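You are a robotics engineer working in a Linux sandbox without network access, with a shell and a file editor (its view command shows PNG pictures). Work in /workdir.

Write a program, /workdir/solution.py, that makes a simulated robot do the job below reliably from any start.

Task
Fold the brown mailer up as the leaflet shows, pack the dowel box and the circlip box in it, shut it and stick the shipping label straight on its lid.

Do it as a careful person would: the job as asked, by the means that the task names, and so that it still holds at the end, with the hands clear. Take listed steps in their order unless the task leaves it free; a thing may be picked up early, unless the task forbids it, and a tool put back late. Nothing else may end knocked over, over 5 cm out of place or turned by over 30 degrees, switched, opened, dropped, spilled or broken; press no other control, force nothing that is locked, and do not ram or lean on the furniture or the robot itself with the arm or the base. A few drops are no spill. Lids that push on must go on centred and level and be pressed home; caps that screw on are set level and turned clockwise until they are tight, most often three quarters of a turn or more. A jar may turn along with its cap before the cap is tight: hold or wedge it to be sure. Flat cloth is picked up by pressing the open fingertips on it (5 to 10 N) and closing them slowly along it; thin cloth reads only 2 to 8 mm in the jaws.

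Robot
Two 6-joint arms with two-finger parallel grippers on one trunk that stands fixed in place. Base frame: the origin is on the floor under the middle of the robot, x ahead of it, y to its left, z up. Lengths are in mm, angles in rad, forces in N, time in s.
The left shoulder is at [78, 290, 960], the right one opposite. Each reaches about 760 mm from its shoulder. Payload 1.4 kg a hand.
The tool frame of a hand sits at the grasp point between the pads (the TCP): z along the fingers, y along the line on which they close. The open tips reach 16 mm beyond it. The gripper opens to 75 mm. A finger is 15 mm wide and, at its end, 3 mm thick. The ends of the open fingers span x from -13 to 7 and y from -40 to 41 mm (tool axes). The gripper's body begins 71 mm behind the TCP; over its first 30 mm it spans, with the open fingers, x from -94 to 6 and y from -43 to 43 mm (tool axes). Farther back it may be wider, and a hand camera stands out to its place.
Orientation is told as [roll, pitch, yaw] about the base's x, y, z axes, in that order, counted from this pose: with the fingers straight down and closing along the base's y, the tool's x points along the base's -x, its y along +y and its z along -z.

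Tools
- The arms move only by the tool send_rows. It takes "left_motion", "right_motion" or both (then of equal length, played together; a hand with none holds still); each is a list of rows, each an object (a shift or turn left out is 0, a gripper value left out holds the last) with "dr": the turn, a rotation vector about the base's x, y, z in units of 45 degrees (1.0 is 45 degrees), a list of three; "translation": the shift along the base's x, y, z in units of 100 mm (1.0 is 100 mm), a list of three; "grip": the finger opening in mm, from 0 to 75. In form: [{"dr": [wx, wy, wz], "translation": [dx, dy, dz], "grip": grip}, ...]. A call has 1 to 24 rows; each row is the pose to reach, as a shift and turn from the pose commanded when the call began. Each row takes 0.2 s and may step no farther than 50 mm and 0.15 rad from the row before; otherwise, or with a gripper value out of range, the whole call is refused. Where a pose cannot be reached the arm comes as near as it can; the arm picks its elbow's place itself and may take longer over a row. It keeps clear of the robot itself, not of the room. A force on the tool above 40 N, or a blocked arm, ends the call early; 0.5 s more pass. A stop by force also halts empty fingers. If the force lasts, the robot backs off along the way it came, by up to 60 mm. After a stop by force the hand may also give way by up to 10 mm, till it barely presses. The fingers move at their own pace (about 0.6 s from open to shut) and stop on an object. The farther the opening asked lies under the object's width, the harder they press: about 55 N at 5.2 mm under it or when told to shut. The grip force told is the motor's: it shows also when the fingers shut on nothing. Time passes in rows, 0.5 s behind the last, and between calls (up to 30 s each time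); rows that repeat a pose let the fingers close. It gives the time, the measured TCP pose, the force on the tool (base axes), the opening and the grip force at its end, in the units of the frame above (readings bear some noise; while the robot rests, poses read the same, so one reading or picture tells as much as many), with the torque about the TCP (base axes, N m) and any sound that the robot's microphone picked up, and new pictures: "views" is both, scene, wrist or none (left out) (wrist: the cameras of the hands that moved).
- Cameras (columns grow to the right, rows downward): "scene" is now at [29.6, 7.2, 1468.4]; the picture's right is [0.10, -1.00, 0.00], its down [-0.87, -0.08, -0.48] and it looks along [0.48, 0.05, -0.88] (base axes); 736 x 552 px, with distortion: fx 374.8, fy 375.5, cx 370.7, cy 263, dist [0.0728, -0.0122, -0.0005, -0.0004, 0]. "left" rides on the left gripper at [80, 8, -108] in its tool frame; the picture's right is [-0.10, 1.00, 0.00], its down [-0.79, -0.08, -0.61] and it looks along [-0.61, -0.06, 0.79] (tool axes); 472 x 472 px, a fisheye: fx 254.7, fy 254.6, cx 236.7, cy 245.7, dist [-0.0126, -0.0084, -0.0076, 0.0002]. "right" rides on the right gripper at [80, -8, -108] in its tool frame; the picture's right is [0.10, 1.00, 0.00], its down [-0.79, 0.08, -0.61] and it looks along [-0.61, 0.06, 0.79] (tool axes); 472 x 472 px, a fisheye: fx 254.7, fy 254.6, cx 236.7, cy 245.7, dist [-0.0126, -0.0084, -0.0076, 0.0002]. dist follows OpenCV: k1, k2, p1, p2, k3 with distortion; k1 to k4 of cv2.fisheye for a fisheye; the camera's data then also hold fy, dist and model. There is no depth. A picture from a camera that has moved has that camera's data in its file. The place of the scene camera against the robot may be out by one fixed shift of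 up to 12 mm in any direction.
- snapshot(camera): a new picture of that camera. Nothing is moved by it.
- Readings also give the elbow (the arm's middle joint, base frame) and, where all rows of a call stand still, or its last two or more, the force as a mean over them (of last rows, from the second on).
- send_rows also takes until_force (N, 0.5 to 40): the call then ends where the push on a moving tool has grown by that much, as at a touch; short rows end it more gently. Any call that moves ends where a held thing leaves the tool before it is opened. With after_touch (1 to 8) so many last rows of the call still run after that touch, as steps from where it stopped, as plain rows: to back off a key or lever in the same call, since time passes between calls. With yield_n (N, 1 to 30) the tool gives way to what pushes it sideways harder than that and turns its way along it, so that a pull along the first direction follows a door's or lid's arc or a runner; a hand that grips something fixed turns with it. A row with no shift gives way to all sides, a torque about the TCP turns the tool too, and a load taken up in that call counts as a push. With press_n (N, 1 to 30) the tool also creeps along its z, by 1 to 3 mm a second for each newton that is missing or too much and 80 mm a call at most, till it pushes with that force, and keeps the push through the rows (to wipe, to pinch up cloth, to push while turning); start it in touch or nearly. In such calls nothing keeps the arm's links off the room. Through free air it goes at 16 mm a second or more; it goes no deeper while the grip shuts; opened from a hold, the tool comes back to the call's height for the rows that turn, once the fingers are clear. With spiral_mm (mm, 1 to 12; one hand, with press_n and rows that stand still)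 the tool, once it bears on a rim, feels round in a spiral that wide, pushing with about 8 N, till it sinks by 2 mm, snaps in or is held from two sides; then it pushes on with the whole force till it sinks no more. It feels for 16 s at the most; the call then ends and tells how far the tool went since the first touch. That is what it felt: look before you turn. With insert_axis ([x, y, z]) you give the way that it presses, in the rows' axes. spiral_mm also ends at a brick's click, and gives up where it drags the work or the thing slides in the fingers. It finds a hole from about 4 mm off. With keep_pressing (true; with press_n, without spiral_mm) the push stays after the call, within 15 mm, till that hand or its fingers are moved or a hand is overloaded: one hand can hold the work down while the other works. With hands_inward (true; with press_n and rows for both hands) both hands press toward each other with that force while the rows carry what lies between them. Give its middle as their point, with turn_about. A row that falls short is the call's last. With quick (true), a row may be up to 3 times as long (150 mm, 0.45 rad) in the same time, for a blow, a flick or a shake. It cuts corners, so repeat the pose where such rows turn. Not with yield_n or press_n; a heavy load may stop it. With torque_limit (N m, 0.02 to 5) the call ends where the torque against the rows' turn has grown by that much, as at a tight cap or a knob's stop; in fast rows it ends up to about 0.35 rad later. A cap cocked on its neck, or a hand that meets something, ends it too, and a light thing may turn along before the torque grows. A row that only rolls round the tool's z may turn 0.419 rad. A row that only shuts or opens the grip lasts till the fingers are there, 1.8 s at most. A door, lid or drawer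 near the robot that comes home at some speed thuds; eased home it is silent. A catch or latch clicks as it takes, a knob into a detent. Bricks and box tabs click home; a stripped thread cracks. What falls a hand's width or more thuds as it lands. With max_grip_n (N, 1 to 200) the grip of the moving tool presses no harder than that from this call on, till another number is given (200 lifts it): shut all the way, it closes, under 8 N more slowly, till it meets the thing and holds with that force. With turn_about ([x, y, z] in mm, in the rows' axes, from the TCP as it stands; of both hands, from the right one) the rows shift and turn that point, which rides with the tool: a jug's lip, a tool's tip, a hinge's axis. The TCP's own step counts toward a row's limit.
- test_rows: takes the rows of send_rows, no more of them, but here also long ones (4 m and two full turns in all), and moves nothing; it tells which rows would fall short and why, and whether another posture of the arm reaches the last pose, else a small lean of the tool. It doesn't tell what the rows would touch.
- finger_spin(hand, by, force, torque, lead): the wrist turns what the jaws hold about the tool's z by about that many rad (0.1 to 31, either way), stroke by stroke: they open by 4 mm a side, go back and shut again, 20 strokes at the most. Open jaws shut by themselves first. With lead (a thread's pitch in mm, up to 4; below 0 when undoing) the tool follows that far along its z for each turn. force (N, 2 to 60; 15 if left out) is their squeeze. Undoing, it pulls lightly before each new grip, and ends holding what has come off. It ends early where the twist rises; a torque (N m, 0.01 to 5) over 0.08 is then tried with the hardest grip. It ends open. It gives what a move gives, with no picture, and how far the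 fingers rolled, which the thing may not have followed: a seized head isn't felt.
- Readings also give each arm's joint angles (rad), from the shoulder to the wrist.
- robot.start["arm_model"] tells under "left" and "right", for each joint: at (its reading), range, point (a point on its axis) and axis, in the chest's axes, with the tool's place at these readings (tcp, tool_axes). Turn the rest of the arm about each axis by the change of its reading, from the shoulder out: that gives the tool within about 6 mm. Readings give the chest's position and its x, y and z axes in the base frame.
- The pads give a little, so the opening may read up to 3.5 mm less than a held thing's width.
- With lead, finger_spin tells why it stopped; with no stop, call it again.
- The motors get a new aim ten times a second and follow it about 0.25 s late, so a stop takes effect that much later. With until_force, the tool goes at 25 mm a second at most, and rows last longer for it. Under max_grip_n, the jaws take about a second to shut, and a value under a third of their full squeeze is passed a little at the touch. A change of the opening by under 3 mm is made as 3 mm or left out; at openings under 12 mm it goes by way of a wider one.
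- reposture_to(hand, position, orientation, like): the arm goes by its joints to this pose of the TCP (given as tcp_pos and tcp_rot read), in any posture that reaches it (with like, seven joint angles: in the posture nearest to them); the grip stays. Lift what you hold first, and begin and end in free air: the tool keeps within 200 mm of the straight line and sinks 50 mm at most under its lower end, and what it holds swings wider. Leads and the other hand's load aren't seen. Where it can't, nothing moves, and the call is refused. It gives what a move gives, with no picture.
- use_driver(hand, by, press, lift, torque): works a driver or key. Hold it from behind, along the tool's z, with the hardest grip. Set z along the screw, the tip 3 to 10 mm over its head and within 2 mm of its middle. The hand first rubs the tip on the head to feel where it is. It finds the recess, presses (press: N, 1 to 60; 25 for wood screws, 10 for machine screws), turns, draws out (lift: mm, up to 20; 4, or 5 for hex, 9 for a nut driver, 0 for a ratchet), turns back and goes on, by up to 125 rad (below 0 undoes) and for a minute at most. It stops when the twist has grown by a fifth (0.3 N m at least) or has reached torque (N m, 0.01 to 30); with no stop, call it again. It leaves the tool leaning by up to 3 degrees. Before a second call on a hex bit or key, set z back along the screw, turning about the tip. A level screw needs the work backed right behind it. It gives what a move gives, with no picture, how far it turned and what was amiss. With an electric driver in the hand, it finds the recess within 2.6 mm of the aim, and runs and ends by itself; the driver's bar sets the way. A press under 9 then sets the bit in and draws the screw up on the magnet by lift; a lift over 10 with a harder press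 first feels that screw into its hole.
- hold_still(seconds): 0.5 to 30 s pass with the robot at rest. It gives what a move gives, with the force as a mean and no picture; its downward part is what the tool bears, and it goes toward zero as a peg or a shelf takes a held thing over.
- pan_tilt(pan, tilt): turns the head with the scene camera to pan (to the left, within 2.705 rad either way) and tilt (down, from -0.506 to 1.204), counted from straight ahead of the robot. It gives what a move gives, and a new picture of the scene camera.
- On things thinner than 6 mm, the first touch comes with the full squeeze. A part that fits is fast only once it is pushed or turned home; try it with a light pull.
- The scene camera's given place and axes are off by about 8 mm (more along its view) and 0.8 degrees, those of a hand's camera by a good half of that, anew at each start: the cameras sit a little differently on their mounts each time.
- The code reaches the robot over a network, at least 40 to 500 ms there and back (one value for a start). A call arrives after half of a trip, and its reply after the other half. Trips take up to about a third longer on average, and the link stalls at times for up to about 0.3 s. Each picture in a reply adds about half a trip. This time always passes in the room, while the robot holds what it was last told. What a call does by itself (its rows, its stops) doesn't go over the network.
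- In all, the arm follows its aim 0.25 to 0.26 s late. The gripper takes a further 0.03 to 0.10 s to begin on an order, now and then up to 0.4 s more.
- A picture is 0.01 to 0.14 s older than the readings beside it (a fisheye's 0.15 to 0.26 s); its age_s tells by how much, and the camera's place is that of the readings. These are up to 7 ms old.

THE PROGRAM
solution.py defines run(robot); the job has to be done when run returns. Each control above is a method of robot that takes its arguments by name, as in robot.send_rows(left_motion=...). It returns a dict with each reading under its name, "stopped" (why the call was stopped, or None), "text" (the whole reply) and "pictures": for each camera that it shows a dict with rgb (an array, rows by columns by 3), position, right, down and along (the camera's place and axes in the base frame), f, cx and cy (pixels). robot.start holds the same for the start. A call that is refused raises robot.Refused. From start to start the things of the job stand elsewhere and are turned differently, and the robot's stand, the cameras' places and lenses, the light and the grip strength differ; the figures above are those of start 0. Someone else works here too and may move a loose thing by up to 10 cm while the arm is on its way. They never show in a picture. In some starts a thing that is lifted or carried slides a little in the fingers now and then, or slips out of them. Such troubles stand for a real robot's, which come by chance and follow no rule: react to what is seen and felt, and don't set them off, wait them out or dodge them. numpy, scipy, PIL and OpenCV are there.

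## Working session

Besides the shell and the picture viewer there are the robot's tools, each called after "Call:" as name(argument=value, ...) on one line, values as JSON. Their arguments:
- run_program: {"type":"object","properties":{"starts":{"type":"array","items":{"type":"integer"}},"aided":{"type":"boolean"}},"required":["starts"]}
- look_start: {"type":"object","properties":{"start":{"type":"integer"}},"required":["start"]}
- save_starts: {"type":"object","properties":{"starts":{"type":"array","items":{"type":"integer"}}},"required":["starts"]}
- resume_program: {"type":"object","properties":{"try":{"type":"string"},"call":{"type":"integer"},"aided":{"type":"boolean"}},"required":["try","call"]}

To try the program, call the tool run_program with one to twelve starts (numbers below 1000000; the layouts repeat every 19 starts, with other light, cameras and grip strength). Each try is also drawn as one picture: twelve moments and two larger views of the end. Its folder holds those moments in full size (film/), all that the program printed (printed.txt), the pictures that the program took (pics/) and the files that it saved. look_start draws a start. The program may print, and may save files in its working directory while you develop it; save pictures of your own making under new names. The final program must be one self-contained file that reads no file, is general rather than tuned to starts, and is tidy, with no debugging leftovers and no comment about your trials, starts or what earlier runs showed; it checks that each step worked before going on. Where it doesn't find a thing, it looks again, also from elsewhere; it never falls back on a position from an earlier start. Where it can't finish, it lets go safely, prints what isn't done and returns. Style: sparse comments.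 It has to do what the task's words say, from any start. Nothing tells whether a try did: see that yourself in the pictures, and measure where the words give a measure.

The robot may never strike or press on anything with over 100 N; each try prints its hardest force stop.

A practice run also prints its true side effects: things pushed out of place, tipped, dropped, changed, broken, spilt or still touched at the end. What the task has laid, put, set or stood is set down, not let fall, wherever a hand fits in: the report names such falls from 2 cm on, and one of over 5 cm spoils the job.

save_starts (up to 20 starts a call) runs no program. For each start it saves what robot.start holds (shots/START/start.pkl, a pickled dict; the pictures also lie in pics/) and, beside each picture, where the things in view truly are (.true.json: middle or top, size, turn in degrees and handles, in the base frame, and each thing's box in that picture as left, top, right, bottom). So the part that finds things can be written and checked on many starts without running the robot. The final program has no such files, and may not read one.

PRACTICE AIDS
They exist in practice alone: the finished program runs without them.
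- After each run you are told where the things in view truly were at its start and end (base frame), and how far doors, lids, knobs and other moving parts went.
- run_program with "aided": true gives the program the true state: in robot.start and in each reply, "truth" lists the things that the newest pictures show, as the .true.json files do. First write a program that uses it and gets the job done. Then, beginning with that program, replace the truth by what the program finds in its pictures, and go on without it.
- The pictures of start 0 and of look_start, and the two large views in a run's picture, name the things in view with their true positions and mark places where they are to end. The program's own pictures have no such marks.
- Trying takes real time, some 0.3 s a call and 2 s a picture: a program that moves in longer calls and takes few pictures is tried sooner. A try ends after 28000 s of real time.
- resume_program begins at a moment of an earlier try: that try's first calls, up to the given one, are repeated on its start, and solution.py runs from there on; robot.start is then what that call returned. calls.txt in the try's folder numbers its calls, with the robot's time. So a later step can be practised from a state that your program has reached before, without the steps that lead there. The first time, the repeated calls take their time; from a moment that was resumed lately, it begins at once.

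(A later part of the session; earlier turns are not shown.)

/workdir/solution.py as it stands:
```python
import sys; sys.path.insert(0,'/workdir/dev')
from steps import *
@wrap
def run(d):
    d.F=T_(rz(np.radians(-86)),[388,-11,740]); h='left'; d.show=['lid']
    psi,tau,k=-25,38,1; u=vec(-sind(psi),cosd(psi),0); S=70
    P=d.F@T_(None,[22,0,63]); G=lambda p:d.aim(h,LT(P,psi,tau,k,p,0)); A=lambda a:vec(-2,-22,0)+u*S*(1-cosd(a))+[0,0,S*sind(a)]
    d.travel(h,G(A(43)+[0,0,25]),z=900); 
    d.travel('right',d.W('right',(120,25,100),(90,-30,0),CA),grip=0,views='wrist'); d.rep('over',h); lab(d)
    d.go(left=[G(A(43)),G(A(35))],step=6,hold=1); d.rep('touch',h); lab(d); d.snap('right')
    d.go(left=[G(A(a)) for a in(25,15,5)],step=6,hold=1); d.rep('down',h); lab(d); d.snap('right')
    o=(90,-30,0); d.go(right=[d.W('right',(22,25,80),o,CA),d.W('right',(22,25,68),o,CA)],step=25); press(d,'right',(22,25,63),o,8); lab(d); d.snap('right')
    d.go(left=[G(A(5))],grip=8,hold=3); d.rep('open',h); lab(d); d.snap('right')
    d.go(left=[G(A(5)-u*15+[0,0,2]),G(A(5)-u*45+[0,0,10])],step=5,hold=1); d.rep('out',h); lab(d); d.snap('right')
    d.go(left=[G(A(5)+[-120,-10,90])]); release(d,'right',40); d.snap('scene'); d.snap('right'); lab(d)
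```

```bash
cd /workdir; ls; wc -l src/*.py dev/*.py; cat build.py
```

```text
build.py
dev
mont.py
pics
runs
shots
show.py
solution.py
src
start0
v
   161 src/a_geometry.py
   122 src/b_arm.py
    63 src/c_mailer.py
   258 src/d_vision.py
    77 src/e_sight.py
   160 src/f_motion.py
   301 src/g_paths.py
   194 src/h_plan.py
   531 src/i_job.py
   106 dev/arm.py
    20 dev/body.py
  1867 dev/core.py
    65 dev/drv0.py
    48 dev/dry.py
    25 dev/eard.py
    12 dev/exp.py
    31 dev/flat.py
    38 dev/geo.py
    41 dev/kin.py
    12 dev/lay.py
    30 dev/mail.py
     9 dev/pl.py
    15 dev/seen.py
   286 dev/steps.py
    90 dev/wrap.py
  4562 total
import glob
def text(): return ''.join(open(f).read() for f in sorted(glob.glob('/workdir/src/*.py'))).rstrip()+'\n'
def build(out='/workdir/dev/core.py'): open(out,'w').write(text())
if __name__=='__main__':
    import sys
    build()
    if len(sys.argv)>1: open('/workdir/solution.py','w').write(text() if sys.argv[1]=='final' else "import sys; sys.path.insert(0,'/workdir/dev')\nfrom wrap import run\n")
```

```bash
cd /workdir; cat src/a_geometry.py src/b_arm.py src/c_mailer.py
```

```text
"""Folds a die-cut mailer, packs two boxes in it, shuts it and labels it.

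Lengths are in mm, forces in N and angles in degrees (joint angles in rad).
The mailer's frame lies on the table under the middle of its floor, with X to
its right, Y toward its lid and Z up. Hand paths are written for the right hand
in that frame and mirrored for the left one.
"""
import re
from contextlib import suppress
from copy import copy
from itertools import permutations, product

import cv2
import numpy as np
from scipy.ndimage import map_coordinates
from scipy.optimize import least_squares
from scipy.spatial import cKDTree
from scipy.spatial.transform import Rotation

TABLE = 740.0
RIGHT, LEFT = 1, -1
SIDES = (RIGHT, LEFT)
UP = np.array([0, 0, 1.0])


class Unfinished(Exception):
    """A step that could not be completed."""


# ---------------------------------------------------------------- geometry

def vec(*values):
    return np.array(values, float)


def sind(angle):
    return np.sin(np.radians(angle))


def cosd(angle):
    return np.cos(np.radians(angle))


def wrapped(angle, period=360):
    return (angle + period / 2) % period - period / 2


def axis_turn(i, j, angle):
    R = np.zeros(np.shape(angle) + (3, 3))
    R[..., 3 - i - j, 3 - i - j] = 1
    R[..., i, i] = R[..., j, j] = cosd(angle)
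    R[..., j, i] = sind(angle)
    R[..., i, j] = -R[..., j, i]
    return R


def rx(angle):
    return axis_turn(1, 2, angle)


def ry(angle):
    return axis_turn(2, 0, angle)


def rz(angle):
    return axis_turn(0, 1, angle)


def rotation(vector):
    return cv2.Rodrigues(np.array(vector, float))[0]


def rotvec(R):
    return Rotation.from_matrix(R).as_rotvec()


def frame(R=np.eye(3), p=(0, 0, 0)):
    T = np.zeros(np.shape(R)[:-2] + (4, 4))
    T[..., :3, :3] = R
    T[..., :3, 3] = p
    T[..., 3, 3] = 1
    return T


def shift(*p):
    return frame(p=p)


def nudge(error):
    return frame(rotation(error[3:]), error[:3])


def planar(place, z=TABLE):
    """Frame of a place (x, y, yaw), or of an array of places."""
    place = np.asarray(place, float)
    return frame(rz(place[..., 2]), place * [1, 1, 0] + [0, 0, z])


def inverse(T):
    return frame(T[:3, :3].T, -T[:3, :3].T @ T[:3, 3])


def apply(T, points):
    points = np.asarray(points, float)
    if points.ndim == 1:
        return T[..., :3, :3] @ points + T[..., :3, 3]
    return points @ np.swapaxes(T[..., :3, :3], -1, -2) + T[..., None, :3, 3]


def difference(A, B):
    return np.r_[B[:3, 3] - A[:3, 3], rotvec(B[:3, :3] @ A[:3, :3].T)]


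def blend(A, B, t):
    d = difference(A, B) * t
    return frame(rotation(d[3:]) @ A[:3, :3], A[:3, 3] + d[:3])


def along_outline(corners, spacing):
    corners = np.array(corners, float)
    return np.vstack([np.linspace(a, b, int(np.linalg.norm(b - a) / spacing) + 1, endpoint=False)
                      for a, b in zip(corners, np.roll(corners, -1, 0))])


def cuboid(xs, ys, zs):
    return np.array(list(product(xs, ys, zs)), float)


def cylinder(a, b, radius, rings=3):
    axis = vec(*b) - vec(*a)
    u, v = np.linalg.svd(axis[None])[2][1:]
    ring = [radius * (u * cosd(t) + v * sind(t)) for t in range(0, 360, 45)]
    return np.vstack([centre + ring for centre in np.linspace(a, b, rings)])


class Block:
    """A cuboid that stands on a plane; ink names the colour by which it shows."""

    folds = {}

    def __init__(self, place, size, plane=shift(0, 0, TABLE), ink=None):
        self.place, self.size, self.plane, self.ink = vec(*place), vec(*size), plane, ink

    @property
    def frame(self):
        return self.plane @ planar(self.place, 0)

    def changed(self, folds=(), by=(0, 0, 0)):
        return Block(self.place + by, self.size, self.plane, self.ink)

    def distance(self, points):
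        out = abs(apply(inverse(self.frame), points) - (0, 0, self.size[2] / 2)) - self.size / 2
        return np.linalg.norm(np.maximum(out, 0), axis=-1) + np.minimum(out.max(-1), 0)

    def outlines(self, layers=2):
        x, y, z = self.size
        corners = cuboid((-x / 2, x / 2), (-y / 2, y / 2), (0, z))
        faces = ((1, 3, 7, 5), (0, 1, 3, 2), (4, 5, 7, 6), (0, 1, 5, 4), (2, 3, 7, 6))
        return [apply(self.frame, along_outline(corners[list(face)], 4)) for face in faces[:5 if z else 1]]


# ---------------------------------------------------------------- the arms

DOWN = np.diag([-1.0, 1.0, -1.0])
LOWEST = vec(-2.5, -1.535, 0.35, -1.535, -1.535, -2.059)
HIGHEST = vec(2.5, 2.059, 3.054, 1.535, 1.535, 2.059)
STIFFNESS = vec(80, 80, 80, 12, 10, 10)           # N m / rad, of the joints' control
FLEX = vec(1.0, 1.0, 1.5, 13, 13, 13) * 1e-3      # rad / N m, unseen by the motors
MASSES = vec(1.2, 0.85, 0.4, 0.35, 0.55)
WRIST_TO_TCP = vec(44, 0, 166.3)
CHEST_PLATE = Block((0, 0, 0), (320, 760, 16), shift(0, 0, 877))

FINGER = np.array([(7, 0, 16), (-13, 0, 13), (7, 3, 16), (-13, 3, 13), (6, 9, -9), (-33, 5, -9),
                   (6, 18, -30), (-63, 8, -30), (6, 0, -52), (6, 28, -52), (-40, 28, -52),
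                   (-94, 0, -50), (-94, 12, -50), (6, 33, -71), (-44, 33, -71), (-94, 33, -71)], float)
HAND = [cuboid((6, -44, -94), (-43, 0, 43), (-71, -85)), cylinder((-44, 0, -85), (-44, 0, -195), 30),
        cuboid((0, 35, 70), (-6, 6), (-114, -126)), cuboid((70, 102), (-20, 20), (-100, -136))]
WRIST = [cylinder((30, 0, 0), (100, 0, 0), 33), cylinder((60, 0, 0), (60, 0, 74), 30),
         cylinder((0, -38, 74), (0, 38, 74), 36)]
FOREARM = cylinder((0, 0, 45), (245, 0, 60), 42, 6)
UPPER_ARM = cylinder((0, 0, 0), (0, 0, 290), 55, 4)

# Errors of an arm: shift of its base, joint offsets, shift and turn of its camera.
ARM_ERROR = np.repeat([4, 0.015, 0.045, 5, 0.008], 3)


class Arm:
    """Kinematics of one arm, with the errors found by calibration."""

    def __init__(self, side):
        self.side = side
        self.name = 'right' if side == RIGHT else 'left'
        self.base = vec(60, -300 * side, 960)
        self.error = np.zeros(len(ARM_ERROR))

    def joints(self, reply):
        a, s = reply[self.name + '_joint angles'], self.side
        return vec(s * a[0], a[1], a[3], a[4], s * (np.pi / 2 - a[5]), -s * a[6])

    def read_pose(self, reply):
        turn = Rotation.from_euler('xyz', reply[self.name + '_tcp_rot']).as_matrix()
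        return frame(turn @ DOWN, reply[self.name + '_tcp_pos'])

    def links(self, q):
        """Frames of the upper arm, forearm, wrist, hand's shaft and tool."""
        a = np.degrees(np.moveaxis(q, -1, 0))
        upper = frame(rz(a[0]), self.base) @ frame(ry(a[1]), (20, 0, 0))
        fore = upper @ frame(ry(a[2] - 90), (0, 0, 264))
        wrist = fore @ frame(ry(a[3] - 90), (245, 0, 60)) @ shift(0, 0, -74)
        shaft = wrist @ frame(rx(a[4]))
        return upper, fore, wrist, shaft, shaft @ frame(rz(a[5]) @ DOWN) @ shift(*WRIST_TO_TCP)

    def forward(self, q):
        return self.links(q)[-1]

    def axes(self, q):
        upper, fore, wrist, shaft, tool = self.links(q)
        points = [self.base, upper[:3, 3], fore[:3, 3], apply(wrist, (0, 0, 74)), wrist[:3, 3], wrist[:3, 3]]
        return np.array(points), np.array([(0, 0, 1), *[upper[:3, 1]] * 3, wrist[:3, 0], shaft[:3, 2]]), tool

    def jacobian(self, q):
        points, axes, tool = self.axes(q)
        return np.vstack([np.cross(axes, tool[:3, 3] - points).T, axes.T])

    def solve(self, T):
        """Joint angles for a pose or an array of poses; out of reach, the arm is stretched."""
        R = T[..., :3, :3]
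        w = T[..., :3, 3] - R @ WRIST_TO_TCP - self.base
        swing = np.arctan2(w[..., 1], w[..., 0])
        M = rz(-np.degrees(swing)) @ R @ DOWN
        pitch = np.arctan2(M[..., 0, 2], M[..., 2, 2])
        x = np.hypot(w[..., 0], w[..., 1]) - 20 + 74 * np.sin(pitch)
        z = w[..., 2] + 74 * np.cos(pitch)
        fore = np.hypot(245, 60)
        bend = np.arccos(np.clip((x * x + z * z - 264 ** 2 - fore ** 2) / (2 * 264 * fore), -1, 1))
        shoulder = np.arctan2(x, z) - np.arctan2(fore * np.sin(bend), 264 + fore * np.cos(bend))
        elbow = bend + np.arctan2(60, 245)
        return np.stack([swing, shoulder, elbow, pitch + np.pi - shoulder - elbow,
                         np.arcsin(np.clip(-M[..., 1, 2], -1, 1)), np.arctan2(M[..., 1, 0], M[..., 1, 1])], -1)

    def sag(self, q):
        p, axes, tool = self.axes(q)
        centres = np.array([(p[1] + p[2]) / 2, (p[2] + p[3]) / 2, (p[3] + p[4]) / 2, p[4],
                            apply(tool, (-40, 0, -100))])
        levers = np.array([MASSES[max(j - 1, 0):] @ (centres[max(j - 1, 0):] - p[j]) for j in range(6)])
        return FLEX * (np.cross(levers, (0, 0, -9.81e-3)) * axes).sum(1)

    def true_joints(self, q, error=None):
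        error = self.error if error is None else error
        return q + error[3:9] + self.sag(q)

    def true_pose(self, q, error=None):
        error = self.error if error is None else error
        return shift(*error[:3]) @ self.forward(self.true_joints(q, error))

    def joints_for(self, T):
        """Readings at which the tool truly is at T, leaving out the sag."""
        return self.solve(shift(*-self.error[:3]) @ T) - self.error[3:9]

    def command(self, T, force=None, moment=None):
        """Pose to command so that the tool truly is at T and exerts that force and moment."""
        q = self.joints_for(T)
        q = q - self.sag(q)
        if force is not None:
            lead = self.jacobian(q).T @ np.r_[force, moment] / 1000 / STIFFNESS
            q = q + lead / max(1, abs(lead).max() / 0.225)
        return self.forward(np.clip(q, LOWEST + 0.02, HIGHEST - 0.02))

    def reachable(self, T):
        return self.forward(np.clip(self.solve(T), LOWEST + 0.01, HIGHEST - 0.01))

    def solids(self, q, opening):
        """Convex point sets that cover the fingers, hand, wrist, forearm and upper arm."""
        upper, fore, wrist, _, tool = [shift(*self.error[:3]) @ T for T in self.links(q)]
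        finger = FINGER + (0, opening / 2, 0)
        return ([apply(tool, part) for part in (finger, finger * (1, -1, 1), *HAND)]
                + [apply(wrist, part) for part in WRIST] + [apply(fore, FOREARM), apply(upper, UPPER_ARM)])


def joint_room(q):
    return np.degrees(np.minimum(q - LOWEST, HIGHEST - q).min(-1))


# ---------------------------------------------------------------- the mailer

def both_halves(half):
    return half + [(-x, y) for x, y in half[::-1] if x]


def cut_out():
    """Panels of the blank: name -> parent, point on the crease, its axis, outline."""
    panels = {
        'floor': (None, (0, 0), (1, 0), both_halves([(88, -54), (88, 54)])),
        'front': ('floor', (0, -54), (-1, 0),
                  both_halves([(0, -104.5), (7, -107.5), (10, -114.5), (85, -114.5), (85, -54)])),
        'back': ('floor', (0, 54), (1, 0), both_halves([(85, 54), (85, 115)])),
        'lid': ('back', (0, 115), (1, 0), both_halves([(78, 115), (78, 219.5)])),
        'tuck': ('lid', (0, 219.5), (1, 0), both_halves([(74, 219.5), (74, 255), (68.5, 267.5), (56, 273)])),
    }
    ear = [(85, 57.5), (131, 57.5), (135, 61.5), (135, 98), (110, 112.5), (85, 113.5)]
    inner = [(156, 51), (215.5, 48.5), (215.5, 38), (218.5, 37), (218.5, 20), (215.5, 19)]
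    flaps = {
        'outer': ('floor', [(88, -55.5), (149.5, -55.5), (149.5, 55.5), (88, 55.5)]),
        'top': ('outer', [(149.5, -51), (156, -51), (156, 51), (149.5, 51)]),
        'inner': ('top', inner + [(x, -y) for x, y in inner[::-1]]),
        'front ear': ('front', [(x, -y) for x, y in ear]),
        'back ear': ('back', ear),
        'wing': ('lid', [(78, 117.5), (90, 120.5), (100, 127), (115, 143), (129.5, 163), (129.5, 195), (78, 214)]),
    }
    for side, (name, (parent, outline)) in product(SIDES, flaps.items()):
        panels[name, side] = (parent if parent in panels else (parent, side), (outline[0][0] * side, 0),
                              (0, -side), [(x * side, y) for x, y in outline])
    return panels


PANELS = cut_out()
CARD = 3.0
RIMS = {name: along_outline([(x, y, 0) for x, y in panel[3]], 4) for name, panel in PANELS.items()}


class Mailer:
    """Where the mailer lies and how far each crease is folded."""

    ink = 'card'

    def __init__(self, place, folds=()):
        self.place = vec(*place)
        self.folds = {**dict.fromkeys(PANELS, 0.0), **dict(folds)}

    @property
    def frame(self):
        return planar(self.place)

    def changed(self, folds=(), by=(0, 0, 0)):
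        return Mailer(self.place + by, {**self.folds, **dict(folds)})

    def outlines(self, layers=2):
        """Outline of each panel in the room, at so many depths in the card."""
        frames, outlines = {None: self.frame}, []
        for name, (parent, point, axis, _) in PANELS.items():
            R, p = rotation(vec(*axis, 0) * np.radians(self.folds[name])), vec(*point, CARD / 2)
            frames[name] = frames[parent] @ frame(R, p - R @ p)
            outlines += [apply(frames[name], RIMS[name] + UP * depth) for depth in np.linspace(0, CARD, layers)]
        return outlines
```

```bash
cd /workdir; cat src/d_vision.py src/e_sight.py
```

```text
# ---------------------------------------------------------------- pictures

class View:
    """A picture, its camera's place, and which of its pixels the robot may hide."""

    def __init__(self, picture):
        self.lens = picture
        self.rgb = cv2.GaussianBlur(np.asarray(picture['rgb'], np.float32), (0, 0), 0.7)
        u, _, v = np.linalg.svd(np.array([picture['right'], picture['down'], picture['along']], float).T)
        self.pose = frame(u @ v, picture['position'])
        self.free = np.ones(self.rgb.shape[:2], np.float32)

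    def project(self, points, pose=None):
        x, y, z = np.moveaxis(apply(inverse(self.pose if pose is None else pose), points), -1, 0)
        k = self.lens['dist']
        if self.lens['model'] == 'fisheye':
            r = np.hypot(x, y) + 1e-9
            t = np.minimum(np.arctan2(r, z), 1.5)
            scale = t * np.polyval([*k[3::-1], 1], t * t) / r
            a, b = x * scale, y * scale
        else:
            a, b = x / np.maximum(z, 20), y / np.maximum(z, 20)
            r2 = np.minimum(a * a + b * b, 2.5)
            scale = np.polyval([k[4], k[1], k[0], 1], r2)
            a, b = (a * scale + 2 * k[2] * a * b + k[3] * (r2 + 2 * a * a),
                    b * scale + k[2] * (r2 + 2 * b * b) + 2 * k[3] * a * b)
        return np.stack([self.lens['f'] * a + self.lens['cx'], self.lens['fy'] * b + self.lens['cy']], -1)

    def hide(self, solids):
        hidden = np.zeros(self.free.shape, np.uint8)
        camera = inverse(self.pose)
        for points in solids:
            points = np.vstack([points, (points + points.mean(0)) / 2, (points + np.roll(points, 1, 0)) / 2])
            points = points[apply(camera, points)[:, 2] > 25]
            if len(points) > 2:
                cv2.fillConvexPoly(hidden, cv2.convexHull(self.project(points).astype(np.int32)), 1)
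        if self.lens['model'] == 'fisheye':
            rows, columns = np.indices(hidden.shape)
            hidden[np.hypot(columns - self.lens['cx'], rows - self.lens['cy']) > 1.04 * self.lens['f']] = 1
        self.free = 1.0 - cv2.dilate(hidden, np.ones((5, 5), np.uint8)).astype(np.float32)

    def tint(self):
        """Colour of the table top, and how much redder the card shows in this camera."""
        uv = self.project(cuboid(range(280, 600, 8), range(-280, 280, 8), [TABLE]))
        colours = np.stack([sample(cv2.blur(self.rgb[..., c], (5, 5)), uv) for c in range(3)], -1)
        colours = colours[(sample(self.free, uv) > 0.99) & (colours.min(1) > 35)]
        if len(colours) < 50:
            raise Unfinished('the table is not in view')
        redness = np.log((colours[:, 0] + 6) / (colours[:, 2] + 6))
        low, high = np.percentile(redness, (15, 92))
        return np.median(colours[abs(redness - low) < 0.04], 0), max(high - low, 0.2)

    def balance(self, grey, redness):
        """Rates each pixel, from 0 to 1, as card, paper, green or blue print."""
        rgb = self.rgb * (grey.mean() / grey).astype(np.float32)
        red, green, blue = np.moveaxis(np.log(rgb + 6), -1, 0)
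        self.light, self.redness = rgb.mean(-1), red - blue
        card = np.clip(2.5 * self.redness / redness - 0.75, 0, 1)
        self.colours = {'green': np.clip((green - np.maximum(red, blue - 0.03)) / 0.1 - 0.4, 0, 1),
                        'blue': np.clip(np.minimum(blue - red, 2 * (blue - green))
                                        * np.clip(self.light / grey.mean(), 0.6, 1.6) / 0.13 - 1.0, 0, 1)}
        white = max(np.percentile(self.light * (1 - card) * self.free, 99.8), 1.5 * grey.mean())
        paper = np.clip(3 * (self.light - grey.mean()) / (white - grey.mean()) - 1, 0, 1) * (1 - card)
        self.inks = {'card': card, 'paper': closed(paper, 7),
                     **{name: closed(np.clip(colour + paper, 0, 1), 5) for name, colour in self.colours.items()}}
        self.strengths = {**{name: 60 * ink for name, ink in self.inks.items()}, 'card': rgb[..., 0] - rgb[..., 2]}

    def from_above(self, image, xs, ys, z=TABLE):
        uv = self.project(cuboid(xs, ys, [z]))
        return sample(image, uv).reshape(len(xs), len(ys)).astype(np.float32)


def sample(image, uv):
    return map_coordinates(image, [uv[..., 1], uv[..., 0]], order=1, cval=0)


def closed(image, size):
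    return cv2.morphologyEx(image.astype(np.float32), cv2.MORPH_CLOSE, np.ones((size, size), np.uint8))


def silhouette(view, shape, zoom=1):
    mask = np.zeros(np.array(view.free.shape) * zoom, np.uint8)
    for outline in shape.outlines(4):
        uv = (view.project(outline) + 0.5) * zoom - 0.5
        cv2.fillPoly(mask, [np.round(uv * 8).astype(np.int32)], 1, shift=3)
    return mask


def likeness(view, shape):
    """Pixels of its ink less other pixels within a shape's outline."""
    return float((silhouette(view, shape) * view.free * (2 * view.inks[shape.ink] - 1)).sum())


def find_steps(image, uv, normals, reach, allowed):
    """Offsets along the normals at which the image steps down, and where it does."""
    width = max(1.5, reach / 6)
    stride = width / 3
    offsets = np.arange(-reach - width, reach + width + stride, stride)
    spots = uv[:, None] + normals[:, None] * offsets[None, :, None]
    profile = sample(image, spots)
    inside, outside, offsets = spots[:, :-6], spots[:, 6:], offsets[3:-3]
    drop = np.maximum(profile[:, :-6] - profile[:, 6:], 0)
    merit = drop * allowed(inside, outside) / (1 + (offsets / reach) ** 2)
    best = merit.argmax(1)
    rows = np.arange(len(uv))
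    weights = np.maximum(drop - 0.6 * drop[rows, best][:, None], 0)
    weights = weights * (abs(offsets - offsets[best][:, None]) <= 1.5 * width) + 1e-9
    return weights @ offsets / weights.sum(1), merit[rows, best] > 6


def seen_edges(view, shape, reach):
    """Which points lie on the shape's outline, their normals and the pixels at which they are seen."""
    outlines = [view.project(outline) for outline in shape.outlines()]
    uv = np.vstack(outlines)
    tangent = np.vstack([np.roll(outline, -1, 0) for outline in outlines]) - uv
    length = np.linalg.norm(tangent, axis=1)
    normal = tangent[:, ::-1] * (1, -1) / (length[:, None] + 1e-9)
    mask, ink = silhouette(view, shape, 3), view.inks[shape.ink]

    def covered(offset):
        return sample(mask, (uv + tangent / 2 + normal * offset + 0.5) * 3 - 0.5) > 0

    normal[covered(0.7)] *= -1
    index = np.flatnonzero(~covered(0.7) & ~covered(2) & ~covered(3.5) & covered(-0.7) & covered(-2.5)
                           & (length > 0.5) & (sample(view.free, uv) > 0.99))

    def allowed(inside, outside):
        return ((sample(ink, inside) > 0.6) & (sample(ink, outside) < 0.75)
                & (sample(view.free, inside) > 0.99) & (sample(view.free, outside) > 0.99))

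    middle, normal = (uv + tangent / 2)[index], normal[index]
    offset, found = find_steps(view.strengths[shape.ink], middle, normal, reach, allowed)
    return index[found], normal[found], (uv[index] + normal * offset[:, None])[found], len(index)


def fit_camera(view, mailer):
    """Camera's pose in the mailer's frame, its covariance, and the share of the outline that fits."""
    start = view.pose
    error = np.zeros(6)
    spread = vec(40, 40, 40, 0.15, 0.15, 0.15)
    scale = view.lens['f'] / np.linalg.norm(start[:3, 3] - mailer.frame[:3, 3])
    points = np.vstack(mailer.outlines())
    for reach in np.maximum(vec(45, 35, 25, 16, 10, 6, 4, 3) * scale, 2.5):
        index, normal, seen, count = seen_edges(view, mailer, reach)

        def misfit(e):
            off = ((view.project(points[index], start @ nudge(e)) - seen) * normal).sum(1)
            return np.r_[off, e / spread]

        fit = least_squares(misfit, error, loss='cauchy', f_scale=reach / 5, x_scale=spread, max_nfev=12)
        error = fit.x
        view.pose = start @ nudge(error)
    pose, view.pose = view.pose, start
    share = (abs(fit.fun[:-6]) < 1.2).sum() / max(count, 150)
    return inverse(mailer.frame) @ pose, np.linalg.inv(fit.jac.T @ fit.jac) * 4, share


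def fit_shape(views, shape, doubts=(), reach=14):
    """Refines the place and the folds in doubts (crease -> spread); also gives the share that fits."""
    doubts = dict(doubts)
    spread = np.r_[reach, reach, reach / 2, list(doubts.values())]
    start, error = shape, np.zeros(len(spread))

    def varied(e):
        return start.changed({name: start.folds[name] + d for name, d in zip(doubts, e[3:])}, e[:3])

    scales = [v.lens['f'] / np.linalg.norm(v.pose[:3, 3] - shape.frame[:3, 3]) for v in views]
    for span in np.geomspace(reach * 1.5, 4, 5):
        edges = [seen_edges(v, shape, max(span * k, 2.5)) for v, k in zip(views, scales)]

        def misfit(e):
            points = np.vstack(varied(e).outlines())
            off = [((v.project(points[index]) - seen) * normal).sum(1) / k
                   for v, k, (index, normal, seen, _) in zip(views, scales, edges)]
            return np.concatenate(off + [2 * e / spread])

        fit = least_squares(misfit, error, loss='cauchy', f_scale=span / 4, x_scale=spread, max_nfev=8)
        error = fit.x
        shape = varied(error)
    return shape, (abs(fit.fun[:-len(spread)]) < 2.2).sum() / max(sum(e[3] for e in edges), 30)


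def search(view, shape, turns, radius, cell=4):
    """The best match of a shape's outline near its place, and how good that is, from -1 to 1."""
    eye, centre = view.pose[:3, 3], shape.frame[:3, 3]
    shadows = [[eye + (p - eye) * ((eye[2] - centre[2]) / (eye[2] - p[:, 2:])) - centre
                for p in shape.changed(by=(0, 0, turn)).outlines(1)] for turn in turns]
    half = int(max(abs(np.vstack(shadow)).max() for shadow in shadows) / cell) + 5
    moves = np.arange(-(radius // cell), radius // cell + 1)
    steps = np.arange(moves[0] - half, moves[-1] + half + 1) * cell
    evidence = view.from_above((2 * view.inks[shape.ink] - 1) * view.free,
                               centre[0] + steps, centre[1] + steps, centre[2])
    best = (shape, -1)
    for turn, shadow in zip(turns, shadows):
        mask = np.zeros((2 * half + 1,) * 2, np.uint8)
        for outline in shadow:
            cv2.fillPoly(mask, [np.round(outline[:, 1::-1] / cell + half).astype(np.int32)], 1)
        template = 2.0 * mask - cv2.dilate(mask, np.ones((9, 9), np.uint8))
        match = cv2.matchTemplate(evidence, template.astype(np.float32), cv2.TM_CCORR) / abs(template).sum()
        _, value, _, (j, i) = cv2.minMaxLoc(match)
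        if value > best[1]:
            best = (shape.changed(by=(moves[i] * cell, moves[j] * cell, turn)), value)
    return best


def find_blank(view):
    blank, value = search(view, Mailer((420, 0, 0)), range(-180, 180, 4), 300, 5)
    blank, share = fit_shape([view], blank)
    return blank if value > 0.4 and share > 0.45 else None


def find_box(view, size, colour):
    xs, ys = np.arange(150, 850, 4), np.arange(-650, 650, 4)
    colours = cv2.blur(view.from_above(view.colours[colour] * view.free, xs, ys, TABLE + size[2]), (12, 12))
    for _ in range(5):
        _, amount, _, (j, i) = cv2.minMaxLoc(colours)
        box, value = search(view, Block((xs[i], ys[j], 0), size, ink=colour), range(-90, 90, 5), 36, 2)
        if amount > 0.25 and value > 0.6:
            return fit_shape([view], box, reach=6)[0]
        cv2.circle(colours, (j, i), 15, 0, -1)
    return None


def find_label(view, size, height):
    """The label on its feeder, with its Y pointing away from the robot."""
    start = Block((500, 0, 0), size, shift(0, 0, height), 'paper')
    label, value = search(view, start, range(-175, 0, 5), 540, 5)
    label, share = fit_shape([view], label, reach=8)
    return label if value > 0.7 and share > 0.4 else None


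def find_leaflet(view):
    """A block behind the straight foot of the largest white thing."""
    xs, ys = np.arange(400, 1000, 4), np.arange(-700, 700, 4)
    white = (view.from_above(view.inks['paper'] * view.free, xs, ys) > 0.5).astype(np.uint8)
    contours = cv2.findContours(white, cv2.RETR_EXTERNAL, cv2.CHAIN_APPROX_SIMPLE)[0]
    hulls = [hull for hull in map(cv2.convexHull, contours) if cv2.contourArea(hull) > 1500]
    if not hulls:
        return None
    j, i = cv2.approxPolyDP(max(hulls, key=cv2.contourArea), 3, True)[:, 0].T
    corners = np.c_[xs[i], ys[j]]
    a, b = min(zip(corners, np.roll(corners, 1, 0)), key=lambda e: e[0][0] + e[1][0] - abs(e[0][1] - e[1][1]))
    yaw = wrapped(np.degrees(np.arctan2(*(b - a)[::-1])) + 90, 180)
    return Block((*(a + b) / 2 + 75 * vec(cosd(yaw), sind(yaw)), yaw), (150, np.linalg.norm(b - a), 350))


def find_table(view, inside):
    """The table's front edge, or as near as it is seen, and its right edge, from a point on it."""
    xs, ys = np.arange(inside[0], 100, -4), np.arange(-280, 400, 8)
    light = np.log(view.from_above(view.light, xs, ys) + 6)
    seen = view.from_above(view.free, xs, ys).mean(1) > 0.4
    ends = (abs(np.median(light[:-2] - light[2:], 1)) > 0.12) | ~seen[2:]
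    front = xs[ends.argmax() + 1]
    xs, ys = np.arange(front + 30, front + 550, 8), np.arange(inside[1], -800, -4)
    redness = view.from_above(view.redness, xs, ys)
    return front, ys[np.percentile(redness[:, 4:] - redness[:, :-4], 35, 0).argmax() + 2]


# ---------------------------------------------------------------- calibration

SCENE_ERROR = vec(9, 9, 11, 0.012, 0.012, 0.012)
POSTURE_SCATTER = vec(0.7, 0.7, 0.7, 0.004, 0.004, 0.004)


class Sight:
    """Turns pictures into calibrated views, and learns the errors of arms and cameras from the flat blank."""

    def __init__(self, arms):
        self.arms = arms
        self.scene_error = np.zeros(6)
        self.tints = {}
        self.places = []
        self.sightings = []

    def camera_pose(self, arm, q, mount, error=None):
        if arm is None:
            return mount @ nudge(self.scene_error if error is None else error)
        error = arm.error if error is None else error
        return arm.true_pose(q, error) @ mount @ nudge(error[9:15])

    def view(self, reply, arm=None):
        name = arm.name if arm else 'scene'
        view = View(reply['pictures'][name])
        view.mounting = ((arm, arm.joints(reply), inverse(arm.read_pose(reply)) @ view.pose) if arm
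                         else (None, None, view.pose))
        view.pose = self.camera_pose(*view.mounting)
        solids = [cuboid((x, x + 80), (y, y + 95), (877, 893))
                  for x in (-80, 0, 80) for y in range(-380, 380, 95)]
        for other in self.arms:
            solids += other.solids(other.true_joints(other.joints(reply)), reply[other.name + '_finger_gap'])
        view.hide(solids)
        if name not in self.tints:
            self.tints[name] = view.tint()
        view.balance(*self.tints[name])
        return view

    def learn(self, views, blank):
        """Adds views of the blank at one place; gives the blank as then seen."""
        self.places.append(blank.place)
        for view in views:
            pose, covariance, share = fit_camera(view, blank)
            if share > 0.6:
                scatter = POSTURE_SCATTER * (1 if view.mounting[0] else 0.2)
                weight = np.linalg.inv(np.linalg.cholesky(covariance + np.diag(scatter ** 2)))
                self.sightings.append((view.mounting, len(self.places) - 1, pose, weight))
        self.adjust()
        for view in views:
            view.pose = self.camera_pose(*view.mounting)
        return Mailer(self.places[-1])

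    def adjust(self):
        spread = np.r_[SCENE_ERROR, ARM_ERROR, ARM_ERROR]
        cuts = np.cumsum([len(SCENE_ERROR), len(ARM_ERROR), len(ARM_ERROR)])

        def misfit(values):
            scene, *errors, places = np.split(values, cuts)
            parts = [values[:len(spread)] / spread]
            for mounting, place, pose, weight in self.sightings:
                error = errors[self.arms.index(mounting[0])] if mounting[0] else scene
                gap = inverse(self.camera_pose(*mounting, error)) @ planar(places.reshape(-1, 3)[place]) @ pose
                off = weight @ difference(np.eye(4), gap)
                parts.append(off / (1 + off @ off / 30) ** 0.25)
            return np.concatenate(parts)

        start = np.concatenate([self.scene_error, *[arm.error for arm in self.arms], *self.places])
        scale = np.r_[spread, [10, 10, 1] * len(self.places)]
        self.scene_error, *errors, places = np.split(least_squares(misfit, start, x_scale=scale, max_nfev=15).x, cuts)
        for arm, error in zip(self.arms, errors):
            arm.error = error
        self.places = list(places.reshape(-1, 3))

    def count(self, arm):
        return sum(mounting[0] is arm for mounting, *_ in self.sightings)
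```

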